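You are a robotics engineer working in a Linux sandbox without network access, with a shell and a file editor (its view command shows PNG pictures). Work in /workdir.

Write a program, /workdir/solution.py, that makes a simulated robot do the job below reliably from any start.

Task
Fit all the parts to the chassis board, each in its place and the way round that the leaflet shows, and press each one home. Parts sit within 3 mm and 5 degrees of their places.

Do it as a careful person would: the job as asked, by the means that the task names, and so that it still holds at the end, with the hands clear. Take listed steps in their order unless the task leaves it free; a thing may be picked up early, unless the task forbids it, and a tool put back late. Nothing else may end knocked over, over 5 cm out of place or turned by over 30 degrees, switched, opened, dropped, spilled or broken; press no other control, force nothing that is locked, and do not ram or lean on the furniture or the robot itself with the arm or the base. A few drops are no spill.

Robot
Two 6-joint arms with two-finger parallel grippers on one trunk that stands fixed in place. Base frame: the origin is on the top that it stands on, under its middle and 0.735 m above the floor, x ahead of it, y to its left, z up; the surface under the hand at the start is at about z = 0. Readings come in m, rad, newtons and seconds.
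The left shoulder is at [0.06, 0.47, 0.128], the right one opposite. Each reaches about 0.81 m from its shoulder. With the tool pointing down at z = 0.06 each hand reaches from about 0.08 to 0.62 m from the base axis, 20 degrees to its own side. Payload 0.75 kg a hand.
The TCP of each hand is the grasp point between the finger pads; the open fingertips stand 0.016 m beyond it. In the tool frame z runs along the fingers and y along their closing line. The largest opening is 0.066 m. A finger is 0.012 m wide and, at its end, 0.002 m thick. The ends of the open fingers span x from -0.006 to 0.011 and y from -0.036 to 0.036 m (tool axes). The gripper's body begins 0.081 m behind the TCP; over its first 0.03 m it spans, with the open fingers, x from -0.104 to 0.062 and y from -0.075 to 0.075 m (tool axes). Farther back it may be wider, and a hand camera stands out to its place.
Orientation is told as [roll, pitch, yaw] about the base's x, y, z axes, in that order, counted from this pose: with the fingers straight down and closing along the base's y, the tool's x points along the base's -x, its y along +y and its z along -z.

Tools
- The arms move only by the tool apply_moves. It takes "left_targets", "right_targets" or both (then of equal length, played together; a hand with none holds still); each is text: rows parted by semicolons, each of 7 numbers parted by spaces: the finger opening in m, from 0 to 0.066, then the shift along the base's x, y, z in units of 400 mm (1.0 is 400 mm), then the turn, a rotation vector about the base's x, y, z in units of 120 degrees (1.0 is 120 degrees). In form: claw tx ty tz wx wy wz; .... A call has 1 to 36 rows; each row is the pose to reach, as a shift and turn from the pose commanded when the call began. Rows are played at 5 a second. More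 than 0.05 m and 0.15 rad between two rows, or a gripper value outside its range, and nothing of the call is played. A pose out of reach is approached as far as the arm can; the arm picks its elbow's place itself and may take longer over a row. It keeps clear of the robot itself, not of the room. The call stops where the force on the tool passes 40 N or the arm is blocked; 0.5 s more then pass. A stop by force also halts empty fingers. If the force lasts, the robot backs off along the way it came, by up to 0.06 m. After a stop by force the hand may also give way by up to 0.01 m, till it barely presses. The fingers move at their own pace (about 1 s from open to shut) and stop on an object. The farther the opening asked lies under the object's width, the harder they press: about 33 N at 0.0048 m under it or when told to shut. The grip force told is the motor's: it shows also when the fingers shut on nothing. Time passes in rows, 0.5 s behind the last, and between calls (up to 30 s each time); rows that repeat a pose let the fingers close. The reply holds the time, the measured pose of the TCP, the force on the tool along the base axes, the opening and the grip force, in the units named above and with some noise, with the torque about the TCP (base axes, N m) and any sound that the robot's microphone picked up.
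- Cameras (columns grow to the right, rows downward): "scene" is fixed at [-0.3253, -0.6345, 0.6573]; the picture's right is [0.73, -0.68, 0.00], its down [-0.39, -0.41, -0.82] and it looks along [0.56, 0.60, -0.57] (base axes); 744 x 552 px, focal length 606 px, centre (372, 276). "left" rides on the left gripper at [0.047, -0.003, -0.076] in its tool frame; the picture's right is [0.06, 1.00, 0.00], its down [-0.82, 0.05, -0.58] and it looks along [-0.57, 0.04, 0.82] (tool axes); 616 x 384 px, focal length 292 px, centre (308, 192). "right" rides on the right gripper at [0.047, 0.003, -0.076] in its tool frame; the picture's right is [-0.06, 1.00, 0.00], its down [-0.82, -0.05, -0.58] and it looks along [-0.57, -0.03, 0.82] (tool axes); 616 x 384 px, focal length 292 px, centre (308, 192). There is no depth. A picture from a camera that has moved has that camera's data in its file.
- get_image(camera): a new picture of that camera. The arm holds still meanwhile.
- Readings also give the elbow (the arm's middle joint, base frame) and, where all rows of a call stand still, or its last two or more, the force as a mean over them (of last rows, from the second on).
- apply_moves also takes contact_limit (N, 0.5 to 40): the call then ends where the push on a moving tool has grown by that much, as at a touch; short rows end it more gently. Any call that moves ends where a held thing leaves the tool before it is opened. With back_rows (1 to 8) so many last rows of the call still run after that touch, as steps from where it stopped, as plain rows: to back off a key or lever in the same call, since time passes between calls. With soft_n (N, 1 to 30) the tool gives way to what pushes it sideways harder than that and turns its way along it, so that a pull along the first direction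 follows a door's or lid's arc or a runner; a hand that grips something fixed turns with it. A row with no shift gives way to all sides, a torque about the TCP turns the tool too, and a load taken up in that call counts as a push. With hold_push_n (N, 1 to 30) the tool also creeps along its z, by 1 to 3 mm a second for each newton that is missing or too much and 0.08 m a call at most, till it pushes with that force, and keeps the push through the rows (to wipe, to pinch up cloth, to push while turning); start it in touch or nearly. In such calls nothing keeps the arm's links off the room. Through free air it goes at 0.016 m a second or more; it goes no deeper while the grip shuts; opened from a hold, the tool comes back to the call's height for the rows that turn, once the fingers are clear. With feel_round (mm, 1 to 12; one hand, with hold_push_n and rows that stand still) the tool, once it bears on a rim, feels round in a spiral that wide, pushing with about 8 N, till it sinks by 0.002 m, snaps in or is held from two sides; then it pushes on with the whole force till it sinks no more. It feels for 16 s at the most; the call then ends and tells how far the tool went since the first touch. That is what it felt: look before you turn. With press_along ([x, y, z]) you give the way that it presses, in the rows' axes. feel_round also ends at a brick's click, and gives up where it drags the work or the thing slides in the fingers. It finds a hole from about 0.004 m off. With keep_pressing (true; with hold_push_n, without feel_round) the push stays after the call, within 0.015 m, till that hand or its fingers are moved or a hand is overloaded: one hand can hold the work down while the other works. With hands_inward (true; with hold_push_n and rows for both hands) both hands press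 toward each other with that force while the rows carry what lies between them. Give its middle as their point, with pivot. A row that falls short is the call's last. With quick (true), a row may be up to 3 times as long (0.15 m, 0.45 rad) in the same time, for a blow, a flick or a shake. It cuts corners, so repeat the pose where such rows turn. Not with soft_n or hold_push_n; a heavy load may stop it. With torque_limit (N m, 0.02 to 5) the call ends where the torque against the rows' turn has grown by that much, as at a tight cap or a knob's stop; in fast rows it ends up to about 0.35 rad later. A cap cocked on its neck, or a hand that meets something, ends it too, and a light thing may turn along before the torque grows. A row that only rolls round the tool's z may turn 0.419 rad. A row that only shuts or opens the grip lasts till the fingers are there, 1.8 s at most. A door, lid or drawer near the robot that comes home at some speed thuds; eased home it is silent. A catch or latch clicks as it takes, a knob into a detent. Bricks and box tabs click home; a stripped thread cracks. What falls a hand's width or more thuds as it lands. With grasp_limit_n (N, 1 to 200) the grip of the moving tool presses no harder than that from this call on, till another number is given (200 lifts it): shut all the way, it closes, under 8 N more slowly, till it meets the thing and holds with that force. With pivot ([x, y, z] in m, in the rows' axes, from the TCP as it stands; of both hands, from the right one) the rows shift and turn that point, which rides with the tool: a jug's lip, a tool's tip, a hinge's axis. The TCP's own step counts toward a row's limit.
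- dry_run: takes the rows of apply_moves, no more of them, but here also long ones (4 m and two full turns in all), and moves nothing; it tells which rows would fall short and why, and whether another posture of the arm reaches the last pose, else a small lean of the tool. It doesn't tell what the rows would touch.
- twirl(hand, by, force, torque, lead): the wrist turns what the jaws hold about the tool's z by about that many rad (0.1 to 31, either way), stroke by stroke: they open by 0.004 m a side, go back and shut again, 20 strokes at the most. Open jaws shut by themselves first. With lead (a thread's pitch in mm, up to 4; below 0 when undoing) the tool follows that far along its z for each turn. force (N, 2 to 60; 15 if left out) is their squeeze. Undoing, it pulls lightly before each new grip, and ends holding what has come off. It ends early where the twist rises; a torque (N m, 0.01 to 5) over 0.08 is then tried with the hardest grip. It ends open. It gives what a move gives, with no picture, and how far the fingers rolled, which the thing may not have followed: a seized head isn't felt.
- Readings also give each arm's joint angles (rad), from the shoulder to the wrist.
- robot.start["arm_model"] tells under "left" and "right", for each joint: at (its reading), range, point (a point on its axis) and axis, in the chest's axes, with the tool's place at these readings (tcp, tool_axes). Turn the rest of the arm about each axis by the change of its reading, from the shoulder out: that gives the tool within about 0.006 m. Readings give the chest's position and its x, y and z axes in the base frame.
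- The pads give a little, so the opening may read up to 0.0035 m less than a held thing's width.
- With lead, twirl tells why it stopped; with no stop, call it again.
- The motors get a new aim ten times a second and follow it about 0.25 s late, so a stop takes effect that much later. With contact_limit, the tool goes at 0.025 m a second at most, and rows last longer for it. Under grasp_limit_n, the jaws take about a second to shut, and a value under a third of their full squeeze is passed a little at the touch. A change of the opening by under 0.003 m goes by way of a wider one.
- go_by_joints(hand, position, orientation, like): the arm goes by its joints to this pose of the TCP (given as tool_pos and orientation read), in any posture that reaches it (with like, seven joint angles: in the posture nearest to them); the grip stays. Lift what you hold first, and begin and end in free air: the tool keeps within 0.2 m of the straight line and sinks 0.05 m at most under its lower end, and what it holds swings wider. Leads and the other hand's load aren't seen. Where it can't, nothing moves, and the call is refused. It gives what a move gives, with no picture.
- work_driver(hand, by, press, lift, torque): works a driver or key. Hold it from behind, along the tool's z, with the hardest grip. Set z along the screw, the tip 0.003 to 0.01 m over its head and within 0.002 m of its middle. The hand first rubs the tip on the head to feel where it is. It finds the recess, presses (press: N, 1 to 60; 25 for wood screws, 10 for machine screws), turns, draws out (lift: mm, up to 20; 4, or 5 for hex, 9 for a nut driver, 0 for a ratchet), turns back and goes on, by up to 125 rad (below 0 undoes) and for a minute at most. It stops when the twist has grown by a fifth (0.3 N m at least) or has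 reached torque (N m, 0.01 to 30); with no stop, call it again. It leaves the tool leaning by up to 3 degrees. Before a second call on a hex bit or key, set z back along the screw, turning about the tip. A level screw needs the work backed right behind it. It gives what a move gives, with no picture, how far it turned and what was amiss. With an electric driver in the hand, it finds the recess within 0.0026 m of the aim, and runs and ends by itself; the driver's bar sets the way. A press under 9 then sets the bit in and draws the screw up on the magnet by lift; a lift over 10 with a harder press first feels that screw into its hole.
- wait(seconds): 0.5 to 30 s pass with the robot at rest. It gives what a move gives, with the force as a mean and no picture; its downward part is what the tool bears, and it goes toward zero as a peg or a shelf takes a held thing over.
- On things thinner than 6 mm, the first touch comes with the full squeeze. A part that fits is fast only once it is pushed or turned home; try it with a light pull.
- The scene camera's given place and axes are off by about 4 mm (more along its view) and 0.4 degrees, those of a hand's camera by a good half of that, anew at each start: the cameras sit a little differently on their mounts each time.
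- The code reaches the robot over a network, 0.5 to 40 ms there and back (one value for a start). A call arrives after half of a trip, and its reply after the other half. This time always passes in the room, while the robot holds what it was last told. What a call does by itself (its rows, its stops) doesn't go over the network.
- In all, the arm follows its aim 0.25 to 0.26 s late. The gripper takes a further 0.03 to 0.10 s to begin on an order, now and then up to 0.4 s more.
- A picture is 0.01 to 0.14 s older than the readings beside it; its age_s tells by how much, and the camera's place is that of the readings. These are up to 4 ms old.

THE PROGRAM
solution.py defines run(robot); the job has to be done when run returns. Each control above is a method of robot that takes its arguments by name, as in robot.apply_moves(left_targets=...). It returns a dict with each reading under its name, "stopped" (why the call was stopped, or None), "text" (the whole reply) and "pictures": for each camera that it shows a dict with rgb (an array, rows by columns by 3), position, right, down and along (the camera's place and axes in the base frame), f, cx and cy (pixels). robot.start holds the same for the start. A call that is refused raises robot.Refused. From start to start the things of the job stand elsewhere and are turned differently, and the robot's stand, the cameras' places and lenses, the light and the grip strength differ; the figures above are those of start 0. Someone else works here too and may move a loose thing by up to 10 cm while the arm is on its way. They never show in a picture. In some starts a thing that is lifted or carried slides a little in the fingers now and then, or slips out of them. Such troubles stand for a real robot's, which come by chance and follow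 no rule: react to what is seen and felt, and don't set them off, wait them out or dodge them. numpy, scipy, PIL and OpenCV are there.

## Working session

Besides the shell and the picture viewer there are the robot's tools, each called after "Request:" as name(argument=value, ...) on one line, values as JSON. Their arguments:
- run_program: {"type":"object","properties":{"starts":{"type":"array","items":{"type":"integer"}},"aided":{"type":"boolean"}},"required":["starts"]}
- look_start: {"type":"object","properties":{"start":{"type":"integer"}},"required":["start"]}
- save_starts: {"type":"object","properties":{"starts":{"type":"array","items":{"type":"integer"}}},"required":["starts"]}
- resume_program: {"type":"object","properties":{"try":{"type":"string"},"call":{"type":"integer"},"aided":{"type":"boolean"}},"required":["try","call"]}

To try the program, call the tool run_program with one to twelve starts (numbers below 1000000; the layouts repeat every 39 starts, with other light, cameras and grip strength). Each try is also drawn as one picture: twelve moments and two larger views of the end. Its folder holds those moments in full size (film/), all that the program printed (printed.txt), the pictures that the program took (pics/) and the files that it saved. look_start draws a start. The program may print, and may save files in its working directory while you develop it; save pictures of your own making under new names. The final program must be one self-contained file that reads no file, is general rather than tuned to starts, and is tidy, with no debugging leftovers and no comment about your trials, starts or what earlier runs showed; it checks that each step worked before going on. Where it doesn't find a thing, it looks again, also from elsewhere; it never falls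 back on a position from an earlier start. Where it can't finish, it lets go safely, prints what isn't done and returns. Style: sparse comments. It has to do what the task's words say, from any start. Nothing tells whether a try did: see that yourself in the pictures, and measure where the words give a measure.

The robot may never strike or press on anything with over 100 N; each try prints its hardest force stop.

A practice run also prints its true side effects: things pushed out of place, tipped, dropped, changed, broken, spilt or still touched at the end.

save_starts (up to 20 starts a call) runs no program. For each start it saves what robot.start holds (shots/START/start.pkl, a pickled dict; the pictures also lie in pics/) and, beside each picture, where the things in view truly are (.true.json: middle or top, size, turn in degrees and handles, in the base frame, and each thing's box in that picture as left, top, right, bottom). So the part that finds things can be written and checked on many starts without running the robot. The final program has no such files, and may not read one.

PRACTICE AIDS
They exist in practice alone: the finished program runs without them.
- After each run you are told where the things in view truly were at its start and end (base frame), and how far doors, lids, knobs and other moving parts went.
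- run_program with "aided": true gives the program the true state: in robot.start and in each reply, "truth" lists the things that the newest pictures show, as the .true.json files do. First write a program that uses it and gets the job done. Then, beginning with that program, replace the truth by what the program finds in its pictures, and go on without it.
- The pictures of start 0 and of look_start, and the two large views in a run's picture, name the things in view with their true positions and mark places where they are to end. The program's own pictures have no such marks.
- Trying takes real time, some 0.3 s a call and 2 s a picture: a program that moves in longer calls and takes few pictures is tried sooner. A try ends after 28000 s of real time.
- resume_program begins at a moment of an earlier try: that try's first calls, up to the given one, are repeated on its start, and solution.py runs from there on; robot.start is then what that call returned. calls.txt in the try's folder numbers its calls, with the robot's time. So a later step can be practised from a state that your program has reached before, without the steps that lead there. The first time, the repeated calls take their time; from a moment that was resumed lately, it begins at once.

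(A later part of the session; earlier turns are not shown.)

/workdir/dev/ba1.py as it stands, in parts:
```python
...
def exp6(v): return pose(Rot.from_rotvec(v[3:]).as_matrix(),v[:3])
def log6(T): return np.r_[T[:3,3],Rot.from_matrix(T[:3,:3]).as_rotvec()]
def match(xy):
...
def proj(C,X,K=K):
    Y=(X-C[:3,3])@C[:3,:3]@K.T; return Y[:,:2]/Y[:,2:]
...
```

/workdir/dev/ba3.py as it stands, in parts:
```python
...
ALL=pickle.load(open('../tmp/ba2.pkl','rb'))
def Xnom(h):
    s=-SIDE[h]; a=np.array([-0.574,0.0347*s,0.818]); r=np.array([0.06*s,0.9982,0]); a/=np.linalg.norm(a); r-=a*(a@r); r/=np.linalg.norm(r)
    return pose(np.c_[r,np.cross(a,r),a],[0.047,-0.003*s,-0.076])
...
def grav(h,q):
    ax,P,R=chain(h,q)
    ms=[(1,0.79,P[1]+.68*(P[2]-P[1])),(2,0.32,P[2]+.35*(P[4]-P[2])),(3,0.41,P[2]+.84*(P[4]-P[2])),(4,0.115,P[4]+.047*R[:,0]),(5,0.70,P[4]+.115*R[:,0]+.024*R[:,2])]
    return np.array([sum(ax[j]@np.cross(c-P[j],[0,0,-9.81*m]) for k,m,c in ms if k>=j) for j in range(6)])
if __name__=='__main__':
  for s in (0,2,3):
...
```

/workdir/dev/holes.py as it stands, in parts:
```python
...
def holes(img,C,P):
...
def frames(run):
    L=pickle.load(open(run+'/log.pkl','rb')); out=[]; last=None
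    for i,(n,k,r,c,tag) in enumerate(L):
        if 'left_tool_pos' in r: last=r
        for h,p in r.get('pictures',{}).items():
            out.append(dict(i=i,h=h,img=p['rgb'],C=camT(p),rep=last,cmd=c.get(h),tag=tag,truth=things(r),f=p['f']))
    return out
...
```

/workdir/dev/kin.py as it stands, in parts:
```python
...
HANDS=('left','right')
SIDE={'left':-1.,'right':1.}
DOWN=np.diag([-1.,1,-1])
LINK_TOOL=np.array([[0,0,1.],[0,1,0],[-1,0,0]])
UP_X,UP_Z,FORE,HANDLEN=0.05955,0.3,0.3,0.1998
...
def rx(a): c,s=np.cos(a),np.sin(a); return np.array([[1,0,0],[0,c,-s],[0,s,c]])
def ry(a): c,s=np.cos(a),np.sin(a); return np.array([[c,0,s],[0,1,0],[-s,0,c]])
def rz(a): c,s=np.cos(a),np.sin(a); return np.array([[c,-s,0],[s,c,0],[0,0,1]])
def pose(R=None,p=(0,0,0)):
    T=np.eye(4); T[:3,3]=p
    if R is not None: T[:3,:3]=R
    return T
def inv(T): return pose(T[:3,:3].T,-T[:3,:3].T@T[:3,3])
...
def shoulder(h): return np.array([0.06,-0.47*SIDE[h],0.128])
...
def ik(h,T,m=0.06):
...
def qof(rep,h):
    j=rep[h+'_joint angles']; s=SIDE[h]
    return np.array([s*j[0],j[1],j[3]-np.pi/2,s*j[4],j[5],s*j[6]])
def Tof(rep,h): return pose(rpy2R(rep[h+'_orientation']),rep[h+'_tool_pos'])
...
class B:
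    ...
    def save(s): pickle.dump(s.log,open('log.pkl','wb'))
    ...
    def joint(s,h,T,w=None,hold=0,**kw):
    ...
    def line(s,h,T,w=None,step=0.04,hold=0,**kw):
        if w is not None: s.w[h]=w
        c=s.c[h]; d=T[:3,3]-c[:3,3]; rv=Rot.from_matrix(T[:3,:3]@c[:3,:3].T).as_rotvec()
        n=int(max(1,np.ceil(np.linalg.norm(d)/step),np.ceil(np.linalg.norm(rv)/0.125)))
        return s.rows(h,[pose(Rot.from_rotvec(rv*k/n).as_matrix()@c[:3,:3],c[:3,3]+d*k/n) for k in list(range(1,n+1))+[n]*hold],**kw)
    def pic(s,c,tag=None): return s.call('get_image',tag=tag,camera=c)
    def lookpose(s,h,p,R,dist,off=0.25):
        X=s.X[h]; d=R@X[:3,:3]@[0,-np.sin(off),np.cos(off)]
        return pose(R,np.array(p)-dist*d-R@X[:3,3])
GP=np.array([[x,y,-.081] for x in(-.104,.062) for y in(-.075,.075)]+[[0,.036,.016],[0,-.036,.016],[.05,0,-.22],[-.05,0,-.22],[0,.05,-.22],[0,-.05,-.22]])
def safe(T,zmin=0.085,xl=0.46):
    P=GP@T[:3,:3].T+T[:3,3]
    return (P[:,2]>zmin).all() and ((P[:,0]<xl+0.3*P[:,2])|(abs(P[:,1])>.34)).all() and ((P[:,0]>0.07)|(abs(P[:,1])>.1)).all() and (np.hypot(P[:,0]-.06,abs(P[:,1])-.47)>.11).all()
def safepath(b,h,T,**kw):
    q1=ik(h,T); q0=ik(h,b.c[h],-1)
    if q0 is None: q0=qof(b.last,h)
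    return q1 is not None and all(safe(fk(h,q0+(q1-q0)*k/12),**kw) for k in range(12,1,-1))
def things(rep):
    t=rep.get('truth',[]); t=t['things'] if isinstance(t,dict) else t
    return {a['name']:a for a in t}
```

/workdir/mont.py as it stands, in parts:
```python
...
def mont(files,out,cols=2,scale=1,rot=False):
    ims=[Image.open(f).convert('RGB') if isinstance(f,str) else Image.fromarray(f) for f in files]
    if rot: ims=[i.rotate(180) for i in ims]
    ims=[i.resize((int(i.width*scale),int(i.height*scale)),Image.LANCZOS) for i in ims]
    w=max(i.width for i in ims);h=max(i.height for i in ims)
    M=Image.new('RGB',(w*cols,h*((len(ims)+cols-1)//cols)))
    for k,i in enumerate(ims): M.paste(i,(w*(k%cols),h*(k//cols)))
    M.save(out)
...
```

Request:
run_program(starts=[0,20], aided=true)

```text
start 0: the program ran to its end; ended at 482 s after 300 calls; force stops 0; side effects: none; picture: runs/006_start0/film.png
truly, at the start (base frame, m): chassis board middle [0.302, -0.021, 0.027], turned -91.0 degrees; green module card middle [0.412, 0.258, 0.043], turned -91.0 degrees; red module card middle [0.325, -0.231, 0.043], turned -91.0 degrees; blue module card middle [0.249, 0.33, 0.043], turned -91.0 degrees; yellow module card middle [0.407, -0.232, 0.043], turned -91.0 degrees; flyback transformer middle [0.41, 0.421, 0.018], turned 111.0 degrees; silver heat sink middle [0.413, -0.429, 0.017], turned 39.0 degrees; yellow transformer middle [0.331, -0.45, 0.018], turned -67.0 degrees; gold heat sink middle [0.452, 0.14, 0.022], turned 156.0 degrees; tuner can middle [0.508, 0.329, 0.008], turned 158.0 degrees; large blue capacitor middle [0.111, -0.31, 0.013], turned 76.0 degrees; small brown capacitor middle [0.202, 0.404, 0.01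], turned -44.0 degrees; delay line middle [0.185, 0.319, 0.016], turned -86.0 degrees; mains choke middle [0.26, -0.457, 0.008], turned 134.0 degrees; fuse carrier middle [0.259, 0.379, 0.022], turned 159.0 degrees; blue relay middle [0.485, -0.308, 0.008], turned -67.0 degrees
truly, at the end (base frame, m): chassis board middle [0.302, -0.021, 0.027], turned -91.0 degrees; green module card middle [0.412, 0.258, 0.043], turned -91.0 degrees; red module card middle [0.325, -0.231, 0.043], turned -91.0 degrees; blue module card middle [0.249, 0.33, 0.043], turned -91.0 degrees; yellow module card middle [0.407, -0.232, 0.043], turned -91.0 degrees; flyback transformer middle [0.41, 0.421, 0.018], turned 111.0 degrees; silver heat sink middle [0.413, -0.429, 0.017], turned 39.0 degrees; yellow transformer middle [0.331, -0.45, 0.018], turned -67.0 degrees; gold heat sink middle [0.452, 0.14, 0.022], turned 156.0 degrees; tuner can middle [0.508, 0.329, 0.008], turned 158.0 degrees; large blue capacitor middle [0.111, -0.31, 0.013], turned 76.0 degrees; small brown capacitor middle [0.202, 0.404, 0.01], turned -44.0 degrees; delay line middle [0.185, 0.319, 0.016], turned -86.0 degrees; mains choke middle [0.26, -0.457, 0.008], turned 134.0 degrees; fuse carrier middle [0.259, 0.379, 0.022], turned 159.0 degrees; white thermistor middle [0.131, -0.132, 0.007], turned -87.0 degrees
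0 0 every row is in reach
0 90 every row is in reach
90 90 every row is in reach
-90 90 every row is in reach
real 481.6125385761261

start 20: the program ran to its end; ended at 487 s after 307 calls; force stops 0; side effects: none; picture: runs/006_start20/film.png
truly, at the start (base frame, m): chassis board middle [0.355, 0.03, 0.027], turned -90.0 degrees; green module card middle [0.462, 0.31, 0.043], turned -90.0 degrees; red module card middle [0.38, -0.18, 0.043], turned -90.0 degrees; blue module card middle [0.298, 0.38, 0.043], turned -90.0 degrees; yellow module card middle [0.462, -0.18, 0.043], turned -90.0 degrees; flyback transformer middle [0.563, 0.484, 0.018], turned 122.0 degrees; silver heat sink middle [0.516, -0.351, 0.021], turned -86.0 degrees; yellow transformer middle [0.166, -0.186, 0.014], turned -108.0 degrees; gold heat sink middle [0.532, 0.3, 0.015], turned 93.0 degrees; tuner can middle [0.239, 0.3, 0.037], turned 93.0 degrees; large blue capacitor middle [0.528, -0.405, 0.013], turned 86.0 degrees; small brown capacitor middle [0.17, 0.256, 0.01], turned -25.0 degrees; delay line middle [0.437, 0.462, 0.005], turned 88.0 degrees; long chip middle [0.236, -0.312, 0.018], turned -84.0 degrees; mains choke middle [0.311, -0.397, 0.008], turned -38.0 degrees; fuse carrier middle [0.187, 0.384, 0.006], turned -77.0 degrees
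truly, at the end (base frame, m): chassis board middle [0.355, 0.03, 0.027], turned -90.0 degrees; green module card middle [0.462, 0.31, 0.043], turned -90.0 degrees; red module card middle [0.38, -0.18, 0.043], turned -90.0 degrees; blue module card middle [0.298, 0.38, 0.043], turned -90.0 degrees; yellow module card middle [0.462, -0.18, 0.043], turned -90.0 degrees; flyback transformer middle [0.563, 0.484, 0.018], turned 122.0 degrees; silver heat sink middle [0.516, -0.351, 0.021], turned -86.0 degrees; yellow transformer middle [0.166, -0.186, 0.014], turned -108.0 degrees; gold heat sink middle [0.532, 0.3, 0.015], turned 93.0 degrees; tuner can middle [0.239, 0.3, 0.037], turned 93.0 degrees; large blue capacitor middle [0.528, -0.405, 0.013], turned 86.0 degrees; small brown capacitor middle [0.17, 0.256, 0.01], turned -25.0 degrees; delay line middle [0.437, 0.462, 0.005], turned 88.0 degrees; mains choke middle [0.311, -0.397, 0.008], turned -38.0 degrees; fuse carrier middle [0.187, 0.384, 0.006], turned -77.0 degrees; blue relay middle [0.34, -0.382, 0.01], turned -62.0 degrees
0 0 every row is in reach
0 90 every row is in reach
90 90 every row is in reach
-90 90 every row is in reach
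real 485.32920932769775
```

```bash
cd /workdir/dev; export OPENBLAS_NUM_THREADS=1; cat > ba5.py <<'E'
import ba1
from ba3 import *
sp=np.array([30,22,26,22,10,10,24,16,13,10]); c=np.array([[-104,22],[-50,22],[0,22],[50,22],[-108,-32],[-62,-32],[-14,-30],[-108,-74],[-16,-74],[26,-74.]])
H=np.array([[x+s*w/2,y,0] for (x,y),w in zip(c,sp) for s in(-1,1)])/1000
ba1.H0=H[:,:2]
def locate(f,P,C=None):
    C=f['C'] if C is None else C
    for it in range(3):
        xy,px=holes(f['img'],C,P); m=match(xy[:40])
        if m is None: return False
        X=H[m[0]]; u=px[m[1]]; C0=inv(P)@C
        r=least_squares(lambda v:np.r_[(proj(C0@exp6(v),X)-u).ravel(),v*[20,20,20,5,5,5]*(1 if it==0 else .1)],np.zeros(6),loss='soft_l1',f_scale=.2); C=P@C0@exp6(r.x)
    if len(m[0])<10 or np.ptp(X[:,1])<.02 or np.median(abs(r.fun))>.2: return False
    f.update(P=P,ids=m[0],u=u,Cb=inv(P)@C); return True
if __name__=='__main__':
  OUT=[]
  for s in (0,20):
    F=[f for f in frames(f'../runs/006_start{s}') if f['h']!='scene']
    b=F[0]['truth']['chassis board']; P=pose(rz(np.radians(b['yaw'])),[*b['centre'][:2],0.039])
    if s==0:
        sys.path.insert(0,'..'); from mont import mont
        G=[f['img'] for f in F if f['tag']=='fing']; mont([G[0],G[2],G[4]]+[f['img'] for f in F if f['tag']=='grip'][1:13:2],'../tmp/m.png',3)
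    for f in F:
        if f['tag']!='fing' and locate(f,P): f['s']=s; del f['img']; OUT.append(f)
    print(len(OUT))
  pickle.dump(OUT,open('../tmp/ba5.pkl','wb'))
E
python3 ba5.py; cat > ba6.py <<'E'
from ba5 import *
A=pickle.load(open('../tmp/ba5.pkl','rb'))+[f for f in ALL if f['s']==0]
def fk2(h,q,l):
    R=rz(q[0])@ry(q[1]); p=R@[UP_X,0,UP_Z]*(1+l[0]/.3)
    R=R@ry(q[2]); p=p+R[:,0]*(FORE+l[1])
    R=R@rx(q[3])@ry(q[4])@rx(q[5])
    return pose(R@LINK_TOOL,p+R[:,0]*HANDLEN)
def fit(s,use,show=True):
    F=[f for f in A if f['s']==s]; Xs={}
    for h in HANDS:
        X=Xnom(h); D=np.array([log6(inv(X)@inv(Tof(f['rep'],h))@f['C']) for f in F if f['h']==h]); Xs[h]=X@exp6(D.mean(0))
    for f in F:
        h=f['h']; f['q']=ik(h,f['C']@inv(Xs[h]),-1); f['qc']=ik(h,f['cmd'],-1)
        if 'jq' in use: f['q']=qof(f['rep'],h)
        if f['q'] is not None: f['g']=grav(h,f['q'])
    F=[f for f in F if f['q'] is not None and len(f['ids'])>=10]
    P0=F[0]['P']@pose(None,[.004,0,0])
    def res(x):
        P=P0@pose(rz(x[3]),x[:3]); out=[]
        for f in F:
            h=f['h']; p=dict(zip(use,x[4:].reshape(2,-1,6)[HANDS.index(h)])); z=np.zeros(6)
            q=f['q']+p['off']+p.get('flex',0)*f['g']+p.get('playg',0)*np.tanh(f['g']/.05)*[0,0,0,1,1,1]+p.get('sin',0)*np.sin(f['q'])+p.get('cos',0)*(np.cos(f['q'])-1)+p.get('gain',0)*f['q']+p.get('flexf',0)*(f['qc']-f['q'])*20
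            out.append(log6(inv(P@f['Cb'])@pose(None,shoulder(h))@exp6(p.get('base',z))@fk2(h,q,p.get('len',z))@Xs[h]@exp6(p['cam']))*[1000,1000,1000,250,250,250])
        return np.r_[np.concatenate(out),x*10]
    r=least_squares(res,np.zeros(4+12*len(use)),loss='soft_l1',f_scale=.5,max_nfev=15,x_scale='jac')
    E=r.fun[:6*len(F)].reshape(-1,6); print(s,use,'board',(r.x[:4]*1000).round(1),'mad',(np.median(abs(E),0)*1.48).round(2),'p90',np.percentile(abs(E),90,0).round(2))
    if show:
      for u,a,b in zip(use,*r.x[4:].reshape(2,-1,6)): print('    ',u,(a*1000).round(1),(b*1000).round(1))
    return r.x,Xs
if __name__=='__main__':
  s=int(sys.argv[1])
  for e in ([],['jq'],['flex'],['gain'],['len'],['base'],['sin','cos']): fit(s,['off','cam']+e,False)
  fit(s,['off','cam','flex','playg','len','base','gain'])
E
python3 ba6.py 0 > ../tmp/a & python3 ba6.py 20; wait; cat ../tmp/a
```

```text
55
106
20 ['off', 'cam'] board [ 1.2  6.3 -3.  -5.2] mad [0.61 0.57 0.6  0.46 0.36 0.32] p90 [1.01 1.05 1.22 1.07 0.63 0.58]
20 ['off', 'cam', 'jq'] board [ 1.8  6.4 -3.8 -4.3] mad [0.48 0.65 0.72 0.45 0.4  0.44] p90 [1.21 1.29 1.21 1.22 0.72 0.67]
20 ['off', 'cam', 'flex'] board [ 1.3  6.4 -2.9 -5.5] mad [0.54 0.55 0.64 0.38 0.33 0.3 ] p90 [1.01 1.07 1.01 0.89 0.48 0.58]
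20 ['off', 'cam', 'gain'] board [ 1.1  6.5 -2.9 -5.5] mad [0.68 0.57 0.56 0.28 0.34 0.29] p90 [1.1  0.98 1.1  0.91 0.53 0.44]
20 ['off', 'cam', 'len'] board [ 1.1  6.5 -2.7 -5.3] mad [0.61 0.6  0.6  0.47 0.35 0.31] p90 [1.04 1.   1.22 1.13 0.63 0.58]
20 ['off', 'cam', 'base'] board [ 1.   2.2 -1.5 -4.7] mad [0.23 0.24 0.25 0.24 0.29 0.15] p90 [0.47 0.47 0.28 0.51 0.34 0.28]
20 ['off', 'cam', 'sin', 'cos'] board [ 1.4  6.4 -2.6 -5.6] mad [0.52 0.42 0.55 0.27 0.33 0.28] p90 [0.98 1.03 1.19 0.96 0.56 0.45]
20 ['off', 'cam', 'flex', 'playg', 'len', 'base', 'gain'] board [ 1.5  2.4 -1.5 -4.3] mad [0.22 0.24 0.15 0.24 0.19 0.16] p90 [0.46 0.43 0.28 0.42 0.35 0.27]
     off [  4.2  13.9   0.2 -35.6 -28.   16. ] [ -0.3   8.4  -2.5 -13.8 -16.9  -3.5]
     cam [ 0.1 -2.   4.4 -3.4 -8.1 13.5] [ 1.1 -2.   0.1  1.9  2.4 -2.6]
     flex [ -0.   -0.5   0.6  -0.5  -2.2 -14.5] [ 0.  -0.3  2.1  1.5  2.7 -7.7]
     playg [-0.  -0.  -0.   0.1  0.   0.4] [ 0.  -0.  -0.  -0.2 -0.9  0.8]
     len [ 0.6  0.9  0.   0.  -0.   0. ] [-0.2 -0.4 -0.   0.  -0.  -0. ]
     base [ -2.1   1.7   1.   -0.4 -12.1   4.2] [-0.2 -0.3  0.5 -0.4 -8.5 -0.3]
     gain [-1.4  0.8 -1.6  1.9 -0.5  0.3] [ 0.8  1.   0.5  0.1  1.3 -0. ]
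0 ['off', 'cam'] board [1.3 6.5 1.4 9.9] mad [0.59 0.59 0.38 0.38 0.31 0.25] p90 [1.22 1.01 0.87 0.7  0.65 0.49]
0 ['off', 'cam', 'jq'] board [1.4 6.2 0.5 8.3] mad [0.64 0.62 0.53 0.45 0.39 0.38] p90 [1.31 1.18 1.01 0.81 0.75 0.67]
0 ['off', 'cam', 'flex'] board [ 1.3  6.3  1.1 10.1] mad [0.48 0.54 0.3  0.37 0.3  0.25] p90 [1.08 0.9  0.85 0.66 0.59 0.48]
0 ['off', 'cam', 'gain'] board [1.9 5.8 1.6 9.5] mad [0.53 0.44 0.39 0.39 0.39 0.27] p90 [1.08 0.75 0.93 0.8  0.65 0.51]
0 ['off', 'cam', 'len'] board [ 0.4  5.4 -0.6 11.8] mad [0.43 0.35 0.28 0.33 0.28 0.22] p90 [0.83 0.61 0.86 0.64 0.56 0.5 ]
0 ['off', 'cam', 'base'] board [ 2.6  4.7 -0.9 -0.9] mad [0.25 0.24 0.17 0.23 0.21 0.17] p90 [0.51 0.54 0.29 0.58 0.52 0.31]
0 ['off', 'cam', 'sin', 'cos'] board [2.  5.4 1.3 9.5] mad [0.53 0.44 0.3  0.42 0.37 0.25] p90 [0.82 0.75 0.83 0.74 0.65 0.54]
0 ['off', 'cam', 'flex', 'playg', 'len', 'base', 'gain'] board [0.6 2.2 0.2 6. ] mad [0.31 0.41 0.31 0.42 0.34 0.31] p90 [0.75 0.72 0.63 0.98 0.68 0.54]
     off [  6.5  -3.1  -3.5 -74.1 -13.   -9.8] [  0.1  -1.    0.9  -0.9 -20.1 -11.6]
     cam [ -0.7   1.   -7.3   2.5  15.5 -23.4] [ -0.8   1.   -2.    0.8   5.9 -11. ]
     flex [ -0.   -0.3  -0.8  14.  -13.4 -61.1] [-0.  -0.1  0.2  0.1 -2.1 14.9]
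     playg [ 0.  -0.   0.  -0.2  2.5  3.7] [-0.  -0.   0.  -0.3 -1.6 -0. ]
     len [-1.6 -1.6  0.  -0.   0.   0. ] [ 0.  -0.2 -0.  -0.  -0.  -0. ]
     base [-1.3  1.7 -0.5 -4.6  7.3  6.5] [-3.6 -0.2  0.1  0.2 -5.3  0.1]
     gain [-5.2 -2.6 -5.3 13.3 -6.5 -0.5] [  4.2   0.6  -3.6  -4.  -10.    0.3]
```

View /workdir/tmp/m.png

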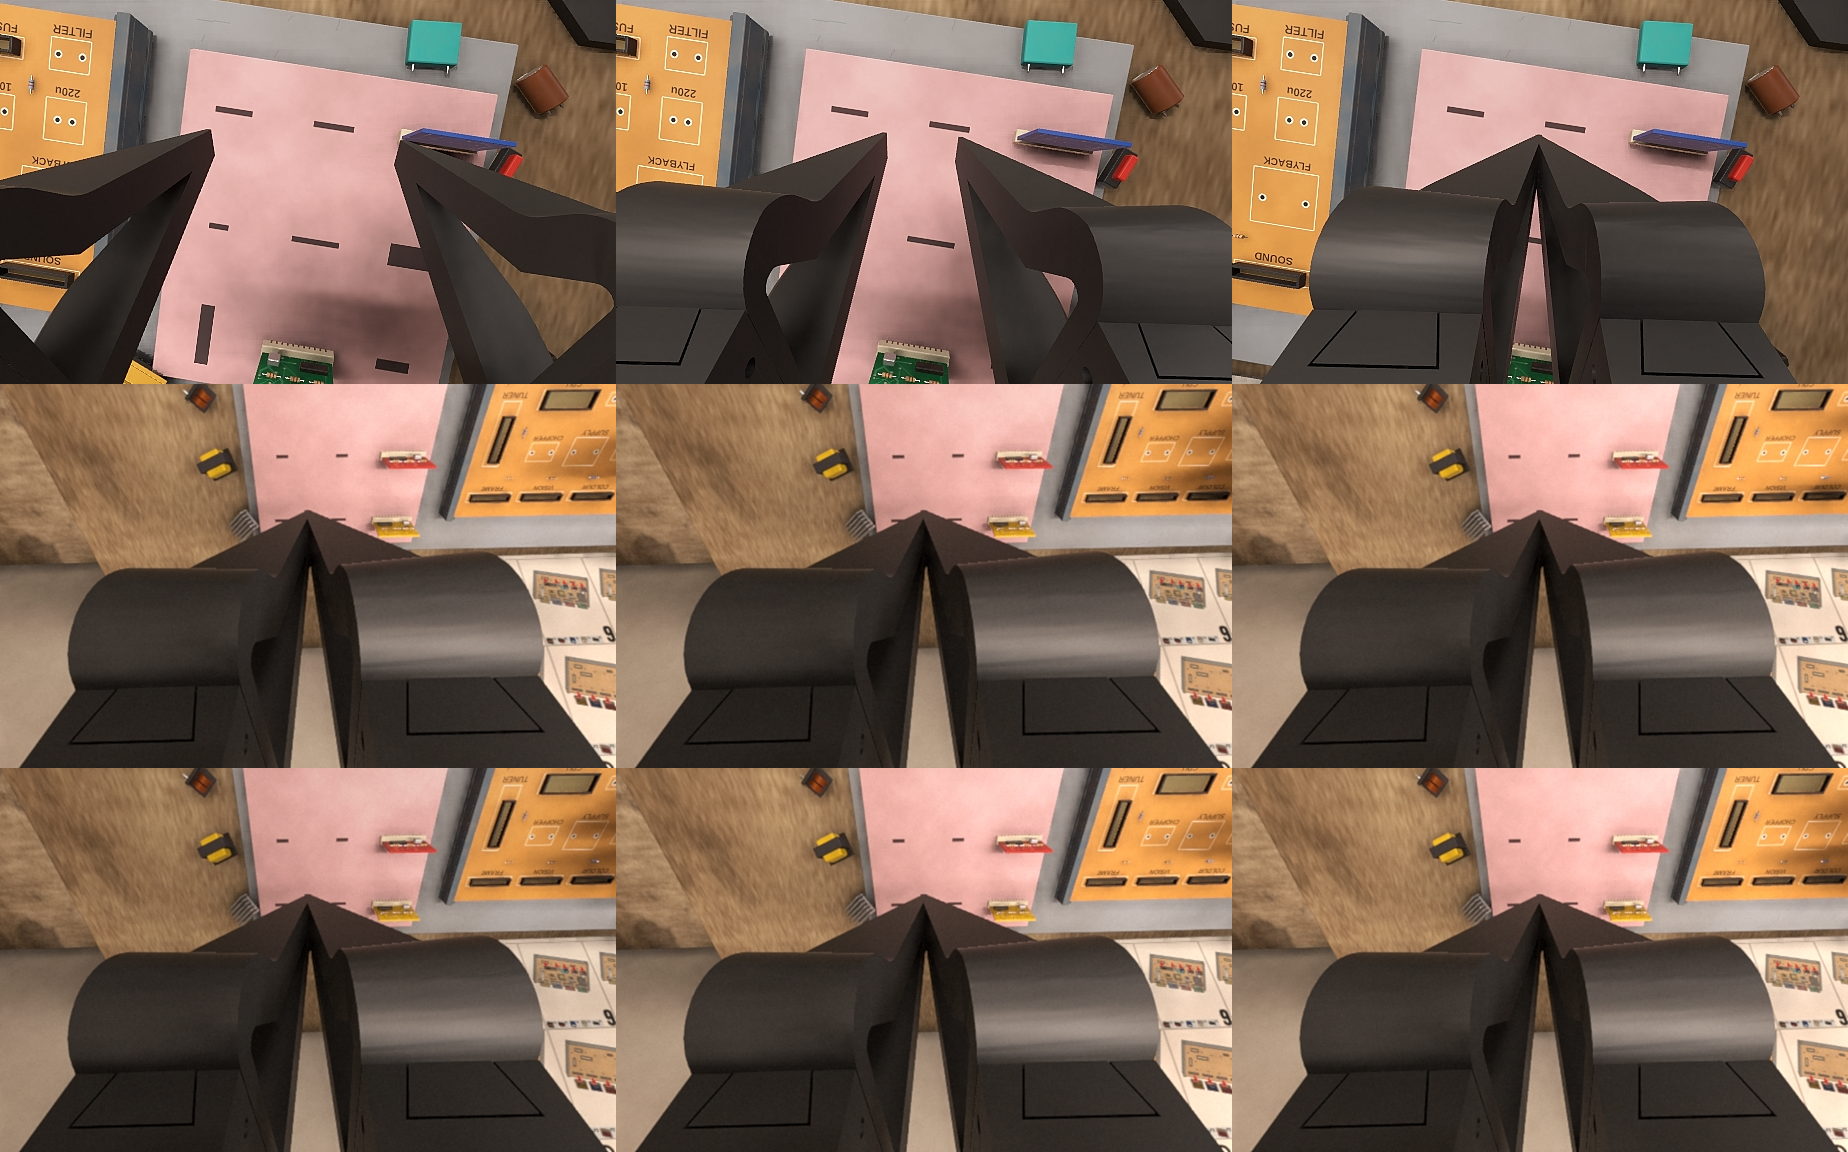

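```bash
cd /workdir
cat dev/kin.py > solution.py; cat >> solution.py <<'E'
def view(b,h,rng,p,dist,off,down=(-1,-.55),tag=None,ok=lambda T:True,tries=30000,tilt=-.3,**kw):
    for it in range(tries):
        R=Rot.random(random_state=rng).as_matrix()
        v=R@b.X[h][:3,:3]@[0,-np.sin(off),np.cos(off)]
        if not down[0]<=v[2]<=down[1] or R[2,2]>tilt: continue
        T=b.lookpose(h,p,R,rng.uniform(*dist),off)
        q=ik(h,T)
        if q is None or not safe(T,**kw) or not ok(T) or not safepath(b,h,T,**kw): continue
        if abs(q-qof(b.last,h)).max()>1.3+it/1500: continue
        b.joint(h,T,hold=1); return b.pic(h,tag)
def run(robot):
    b=B(robot); d=np.radians; t0=time.time()
    rng=np.random.default_rng(2); TH=things(robot.start)
    try:
        c=np.array(TH['chassis board']['centre']); c[2]=0.038; xl=TH['green module card']['centre'][0]+0.05
        grip=abs(TH['flyback transformer']['centre'][0]-.177)<.002
        for h,o in (('left','right'),('right','left')):
            b.line(o,pose(b.c[o][:3,:3],[*b.c[o][:2,3],max(b.c[o][2,3],.15)]))
            b.joint(o,pose(DOWN,[0.28,-0.47*SIDE[o],0.25]))
            for n in range(10): view(b,h,rng,c+[rng.uniform(-.03,.02),rng.uniform(-.02,.04),0],(.18,.28),.2,(-1,-.7),'cal',xl=xl)
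            if grip: continue
            for x,y in ((.17,.1),(.2,.28),(.45,.1),(.48,.3),(.5,.48),(.33,.4),(.25,.5)):
                r=view(b,h,rng,[x,-y*SIDE[h],0],(.29,.33),.3,(-1,-.9),'survey',xl=xl)
                if r: TH.update(things(r))
            done=set()
            while True:
                todo=[t for n,t in TH.items() if n not in done and max(t['size'])<.08 and t['centre'][1]*SIDE[h]<0]
                if not todo: break
                t=min(todo,key=lambda t:np.linalg.norm(t['centre']-b.c[h][:3,3])); done.add(t['name'])
                for k,(dist,dn) in enumerate((((.16,.19),(-1,-.9)),((.12,.17),(-1,-.8)),((.12,.17),(-.85,-.55)),((.12,.18),(-.85,-.55)),((.12,.2),(-.7,-.4)))):
                    if 'card' in t['name'] and k<2: continue
                    r=view(b,h,rng,t['centre'],dist,.33,dn,t['name'],xl=xl,zmin=.09,tries=8000,tilt=0)
                    if r: TH.update(things(r))
        if grip:
            b.joint('right',pose(DOWN,[0.28,-0.35,0.3]))
            p=np.array([c[0]-.02,-0.06,0.15]); RL=rx(-np.pi/2)@DOWN
            b.joint('left',pose(RL,p+[0,.05,.08]),0.04)
            for dn,xr in (((-1,-.93),(-1,1)),((-.8,-.6),(-1,1))):
                def ok(T):
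                    P=GP@T[:3,:3].T+T[:3,3]; return ((np.hypot(P[:,0]-p[0],P[:,2]-p[2])>.135)|(P[:,1]<-.09)).all() and T[1,3]<0.03
                view(b,'right',rng,p+[0,.06,0],(.22,.26),.27,dn,None,ok,tilt=.3,tries=300000)
                for a in np.arange(-180,180,20):
                    if b.joint('left',pose(RL@rz(d(a)),p),hold=2): b.pic('right','grip')
            b.joint('right',pose(DOWN,[0.28,-0.3,0.3]),0.04)
            p=np.array([0.26,0.0,0.17])
            for ya,yb in ((0,0),(0,90),(90,90),(-90,90)):
                TL=pose(rx(-np.pi/4)@rz(d(ya))@DOWN,p); TR=pose(rx(np.pi/4)@rz(d(yb))@DOWN,p)
                b.joint('right',TR@pose(None,[0,0,-.08]),0.05); b.joint('left',TL@pose(None,[0,0,-.08]),0.0); b.line('left',TL@pose(None,[0,0,-.01]))
                r=b.line('right',TR,step=.004); b.pic('right','near'); b.pic('left','near'); b.pic('scene','near')
                print(ya,yb,r['right_tool_pos'],r['left_tool_pos'])
                b.line('right',TR@pose(None,[0,0,-.08])); b.line('left',TL@pose(None,[0,0,-.08]))
        print('real',time.time()-t0,len(TH))
    finally: b.save()
E
```

```text
(no output)
```

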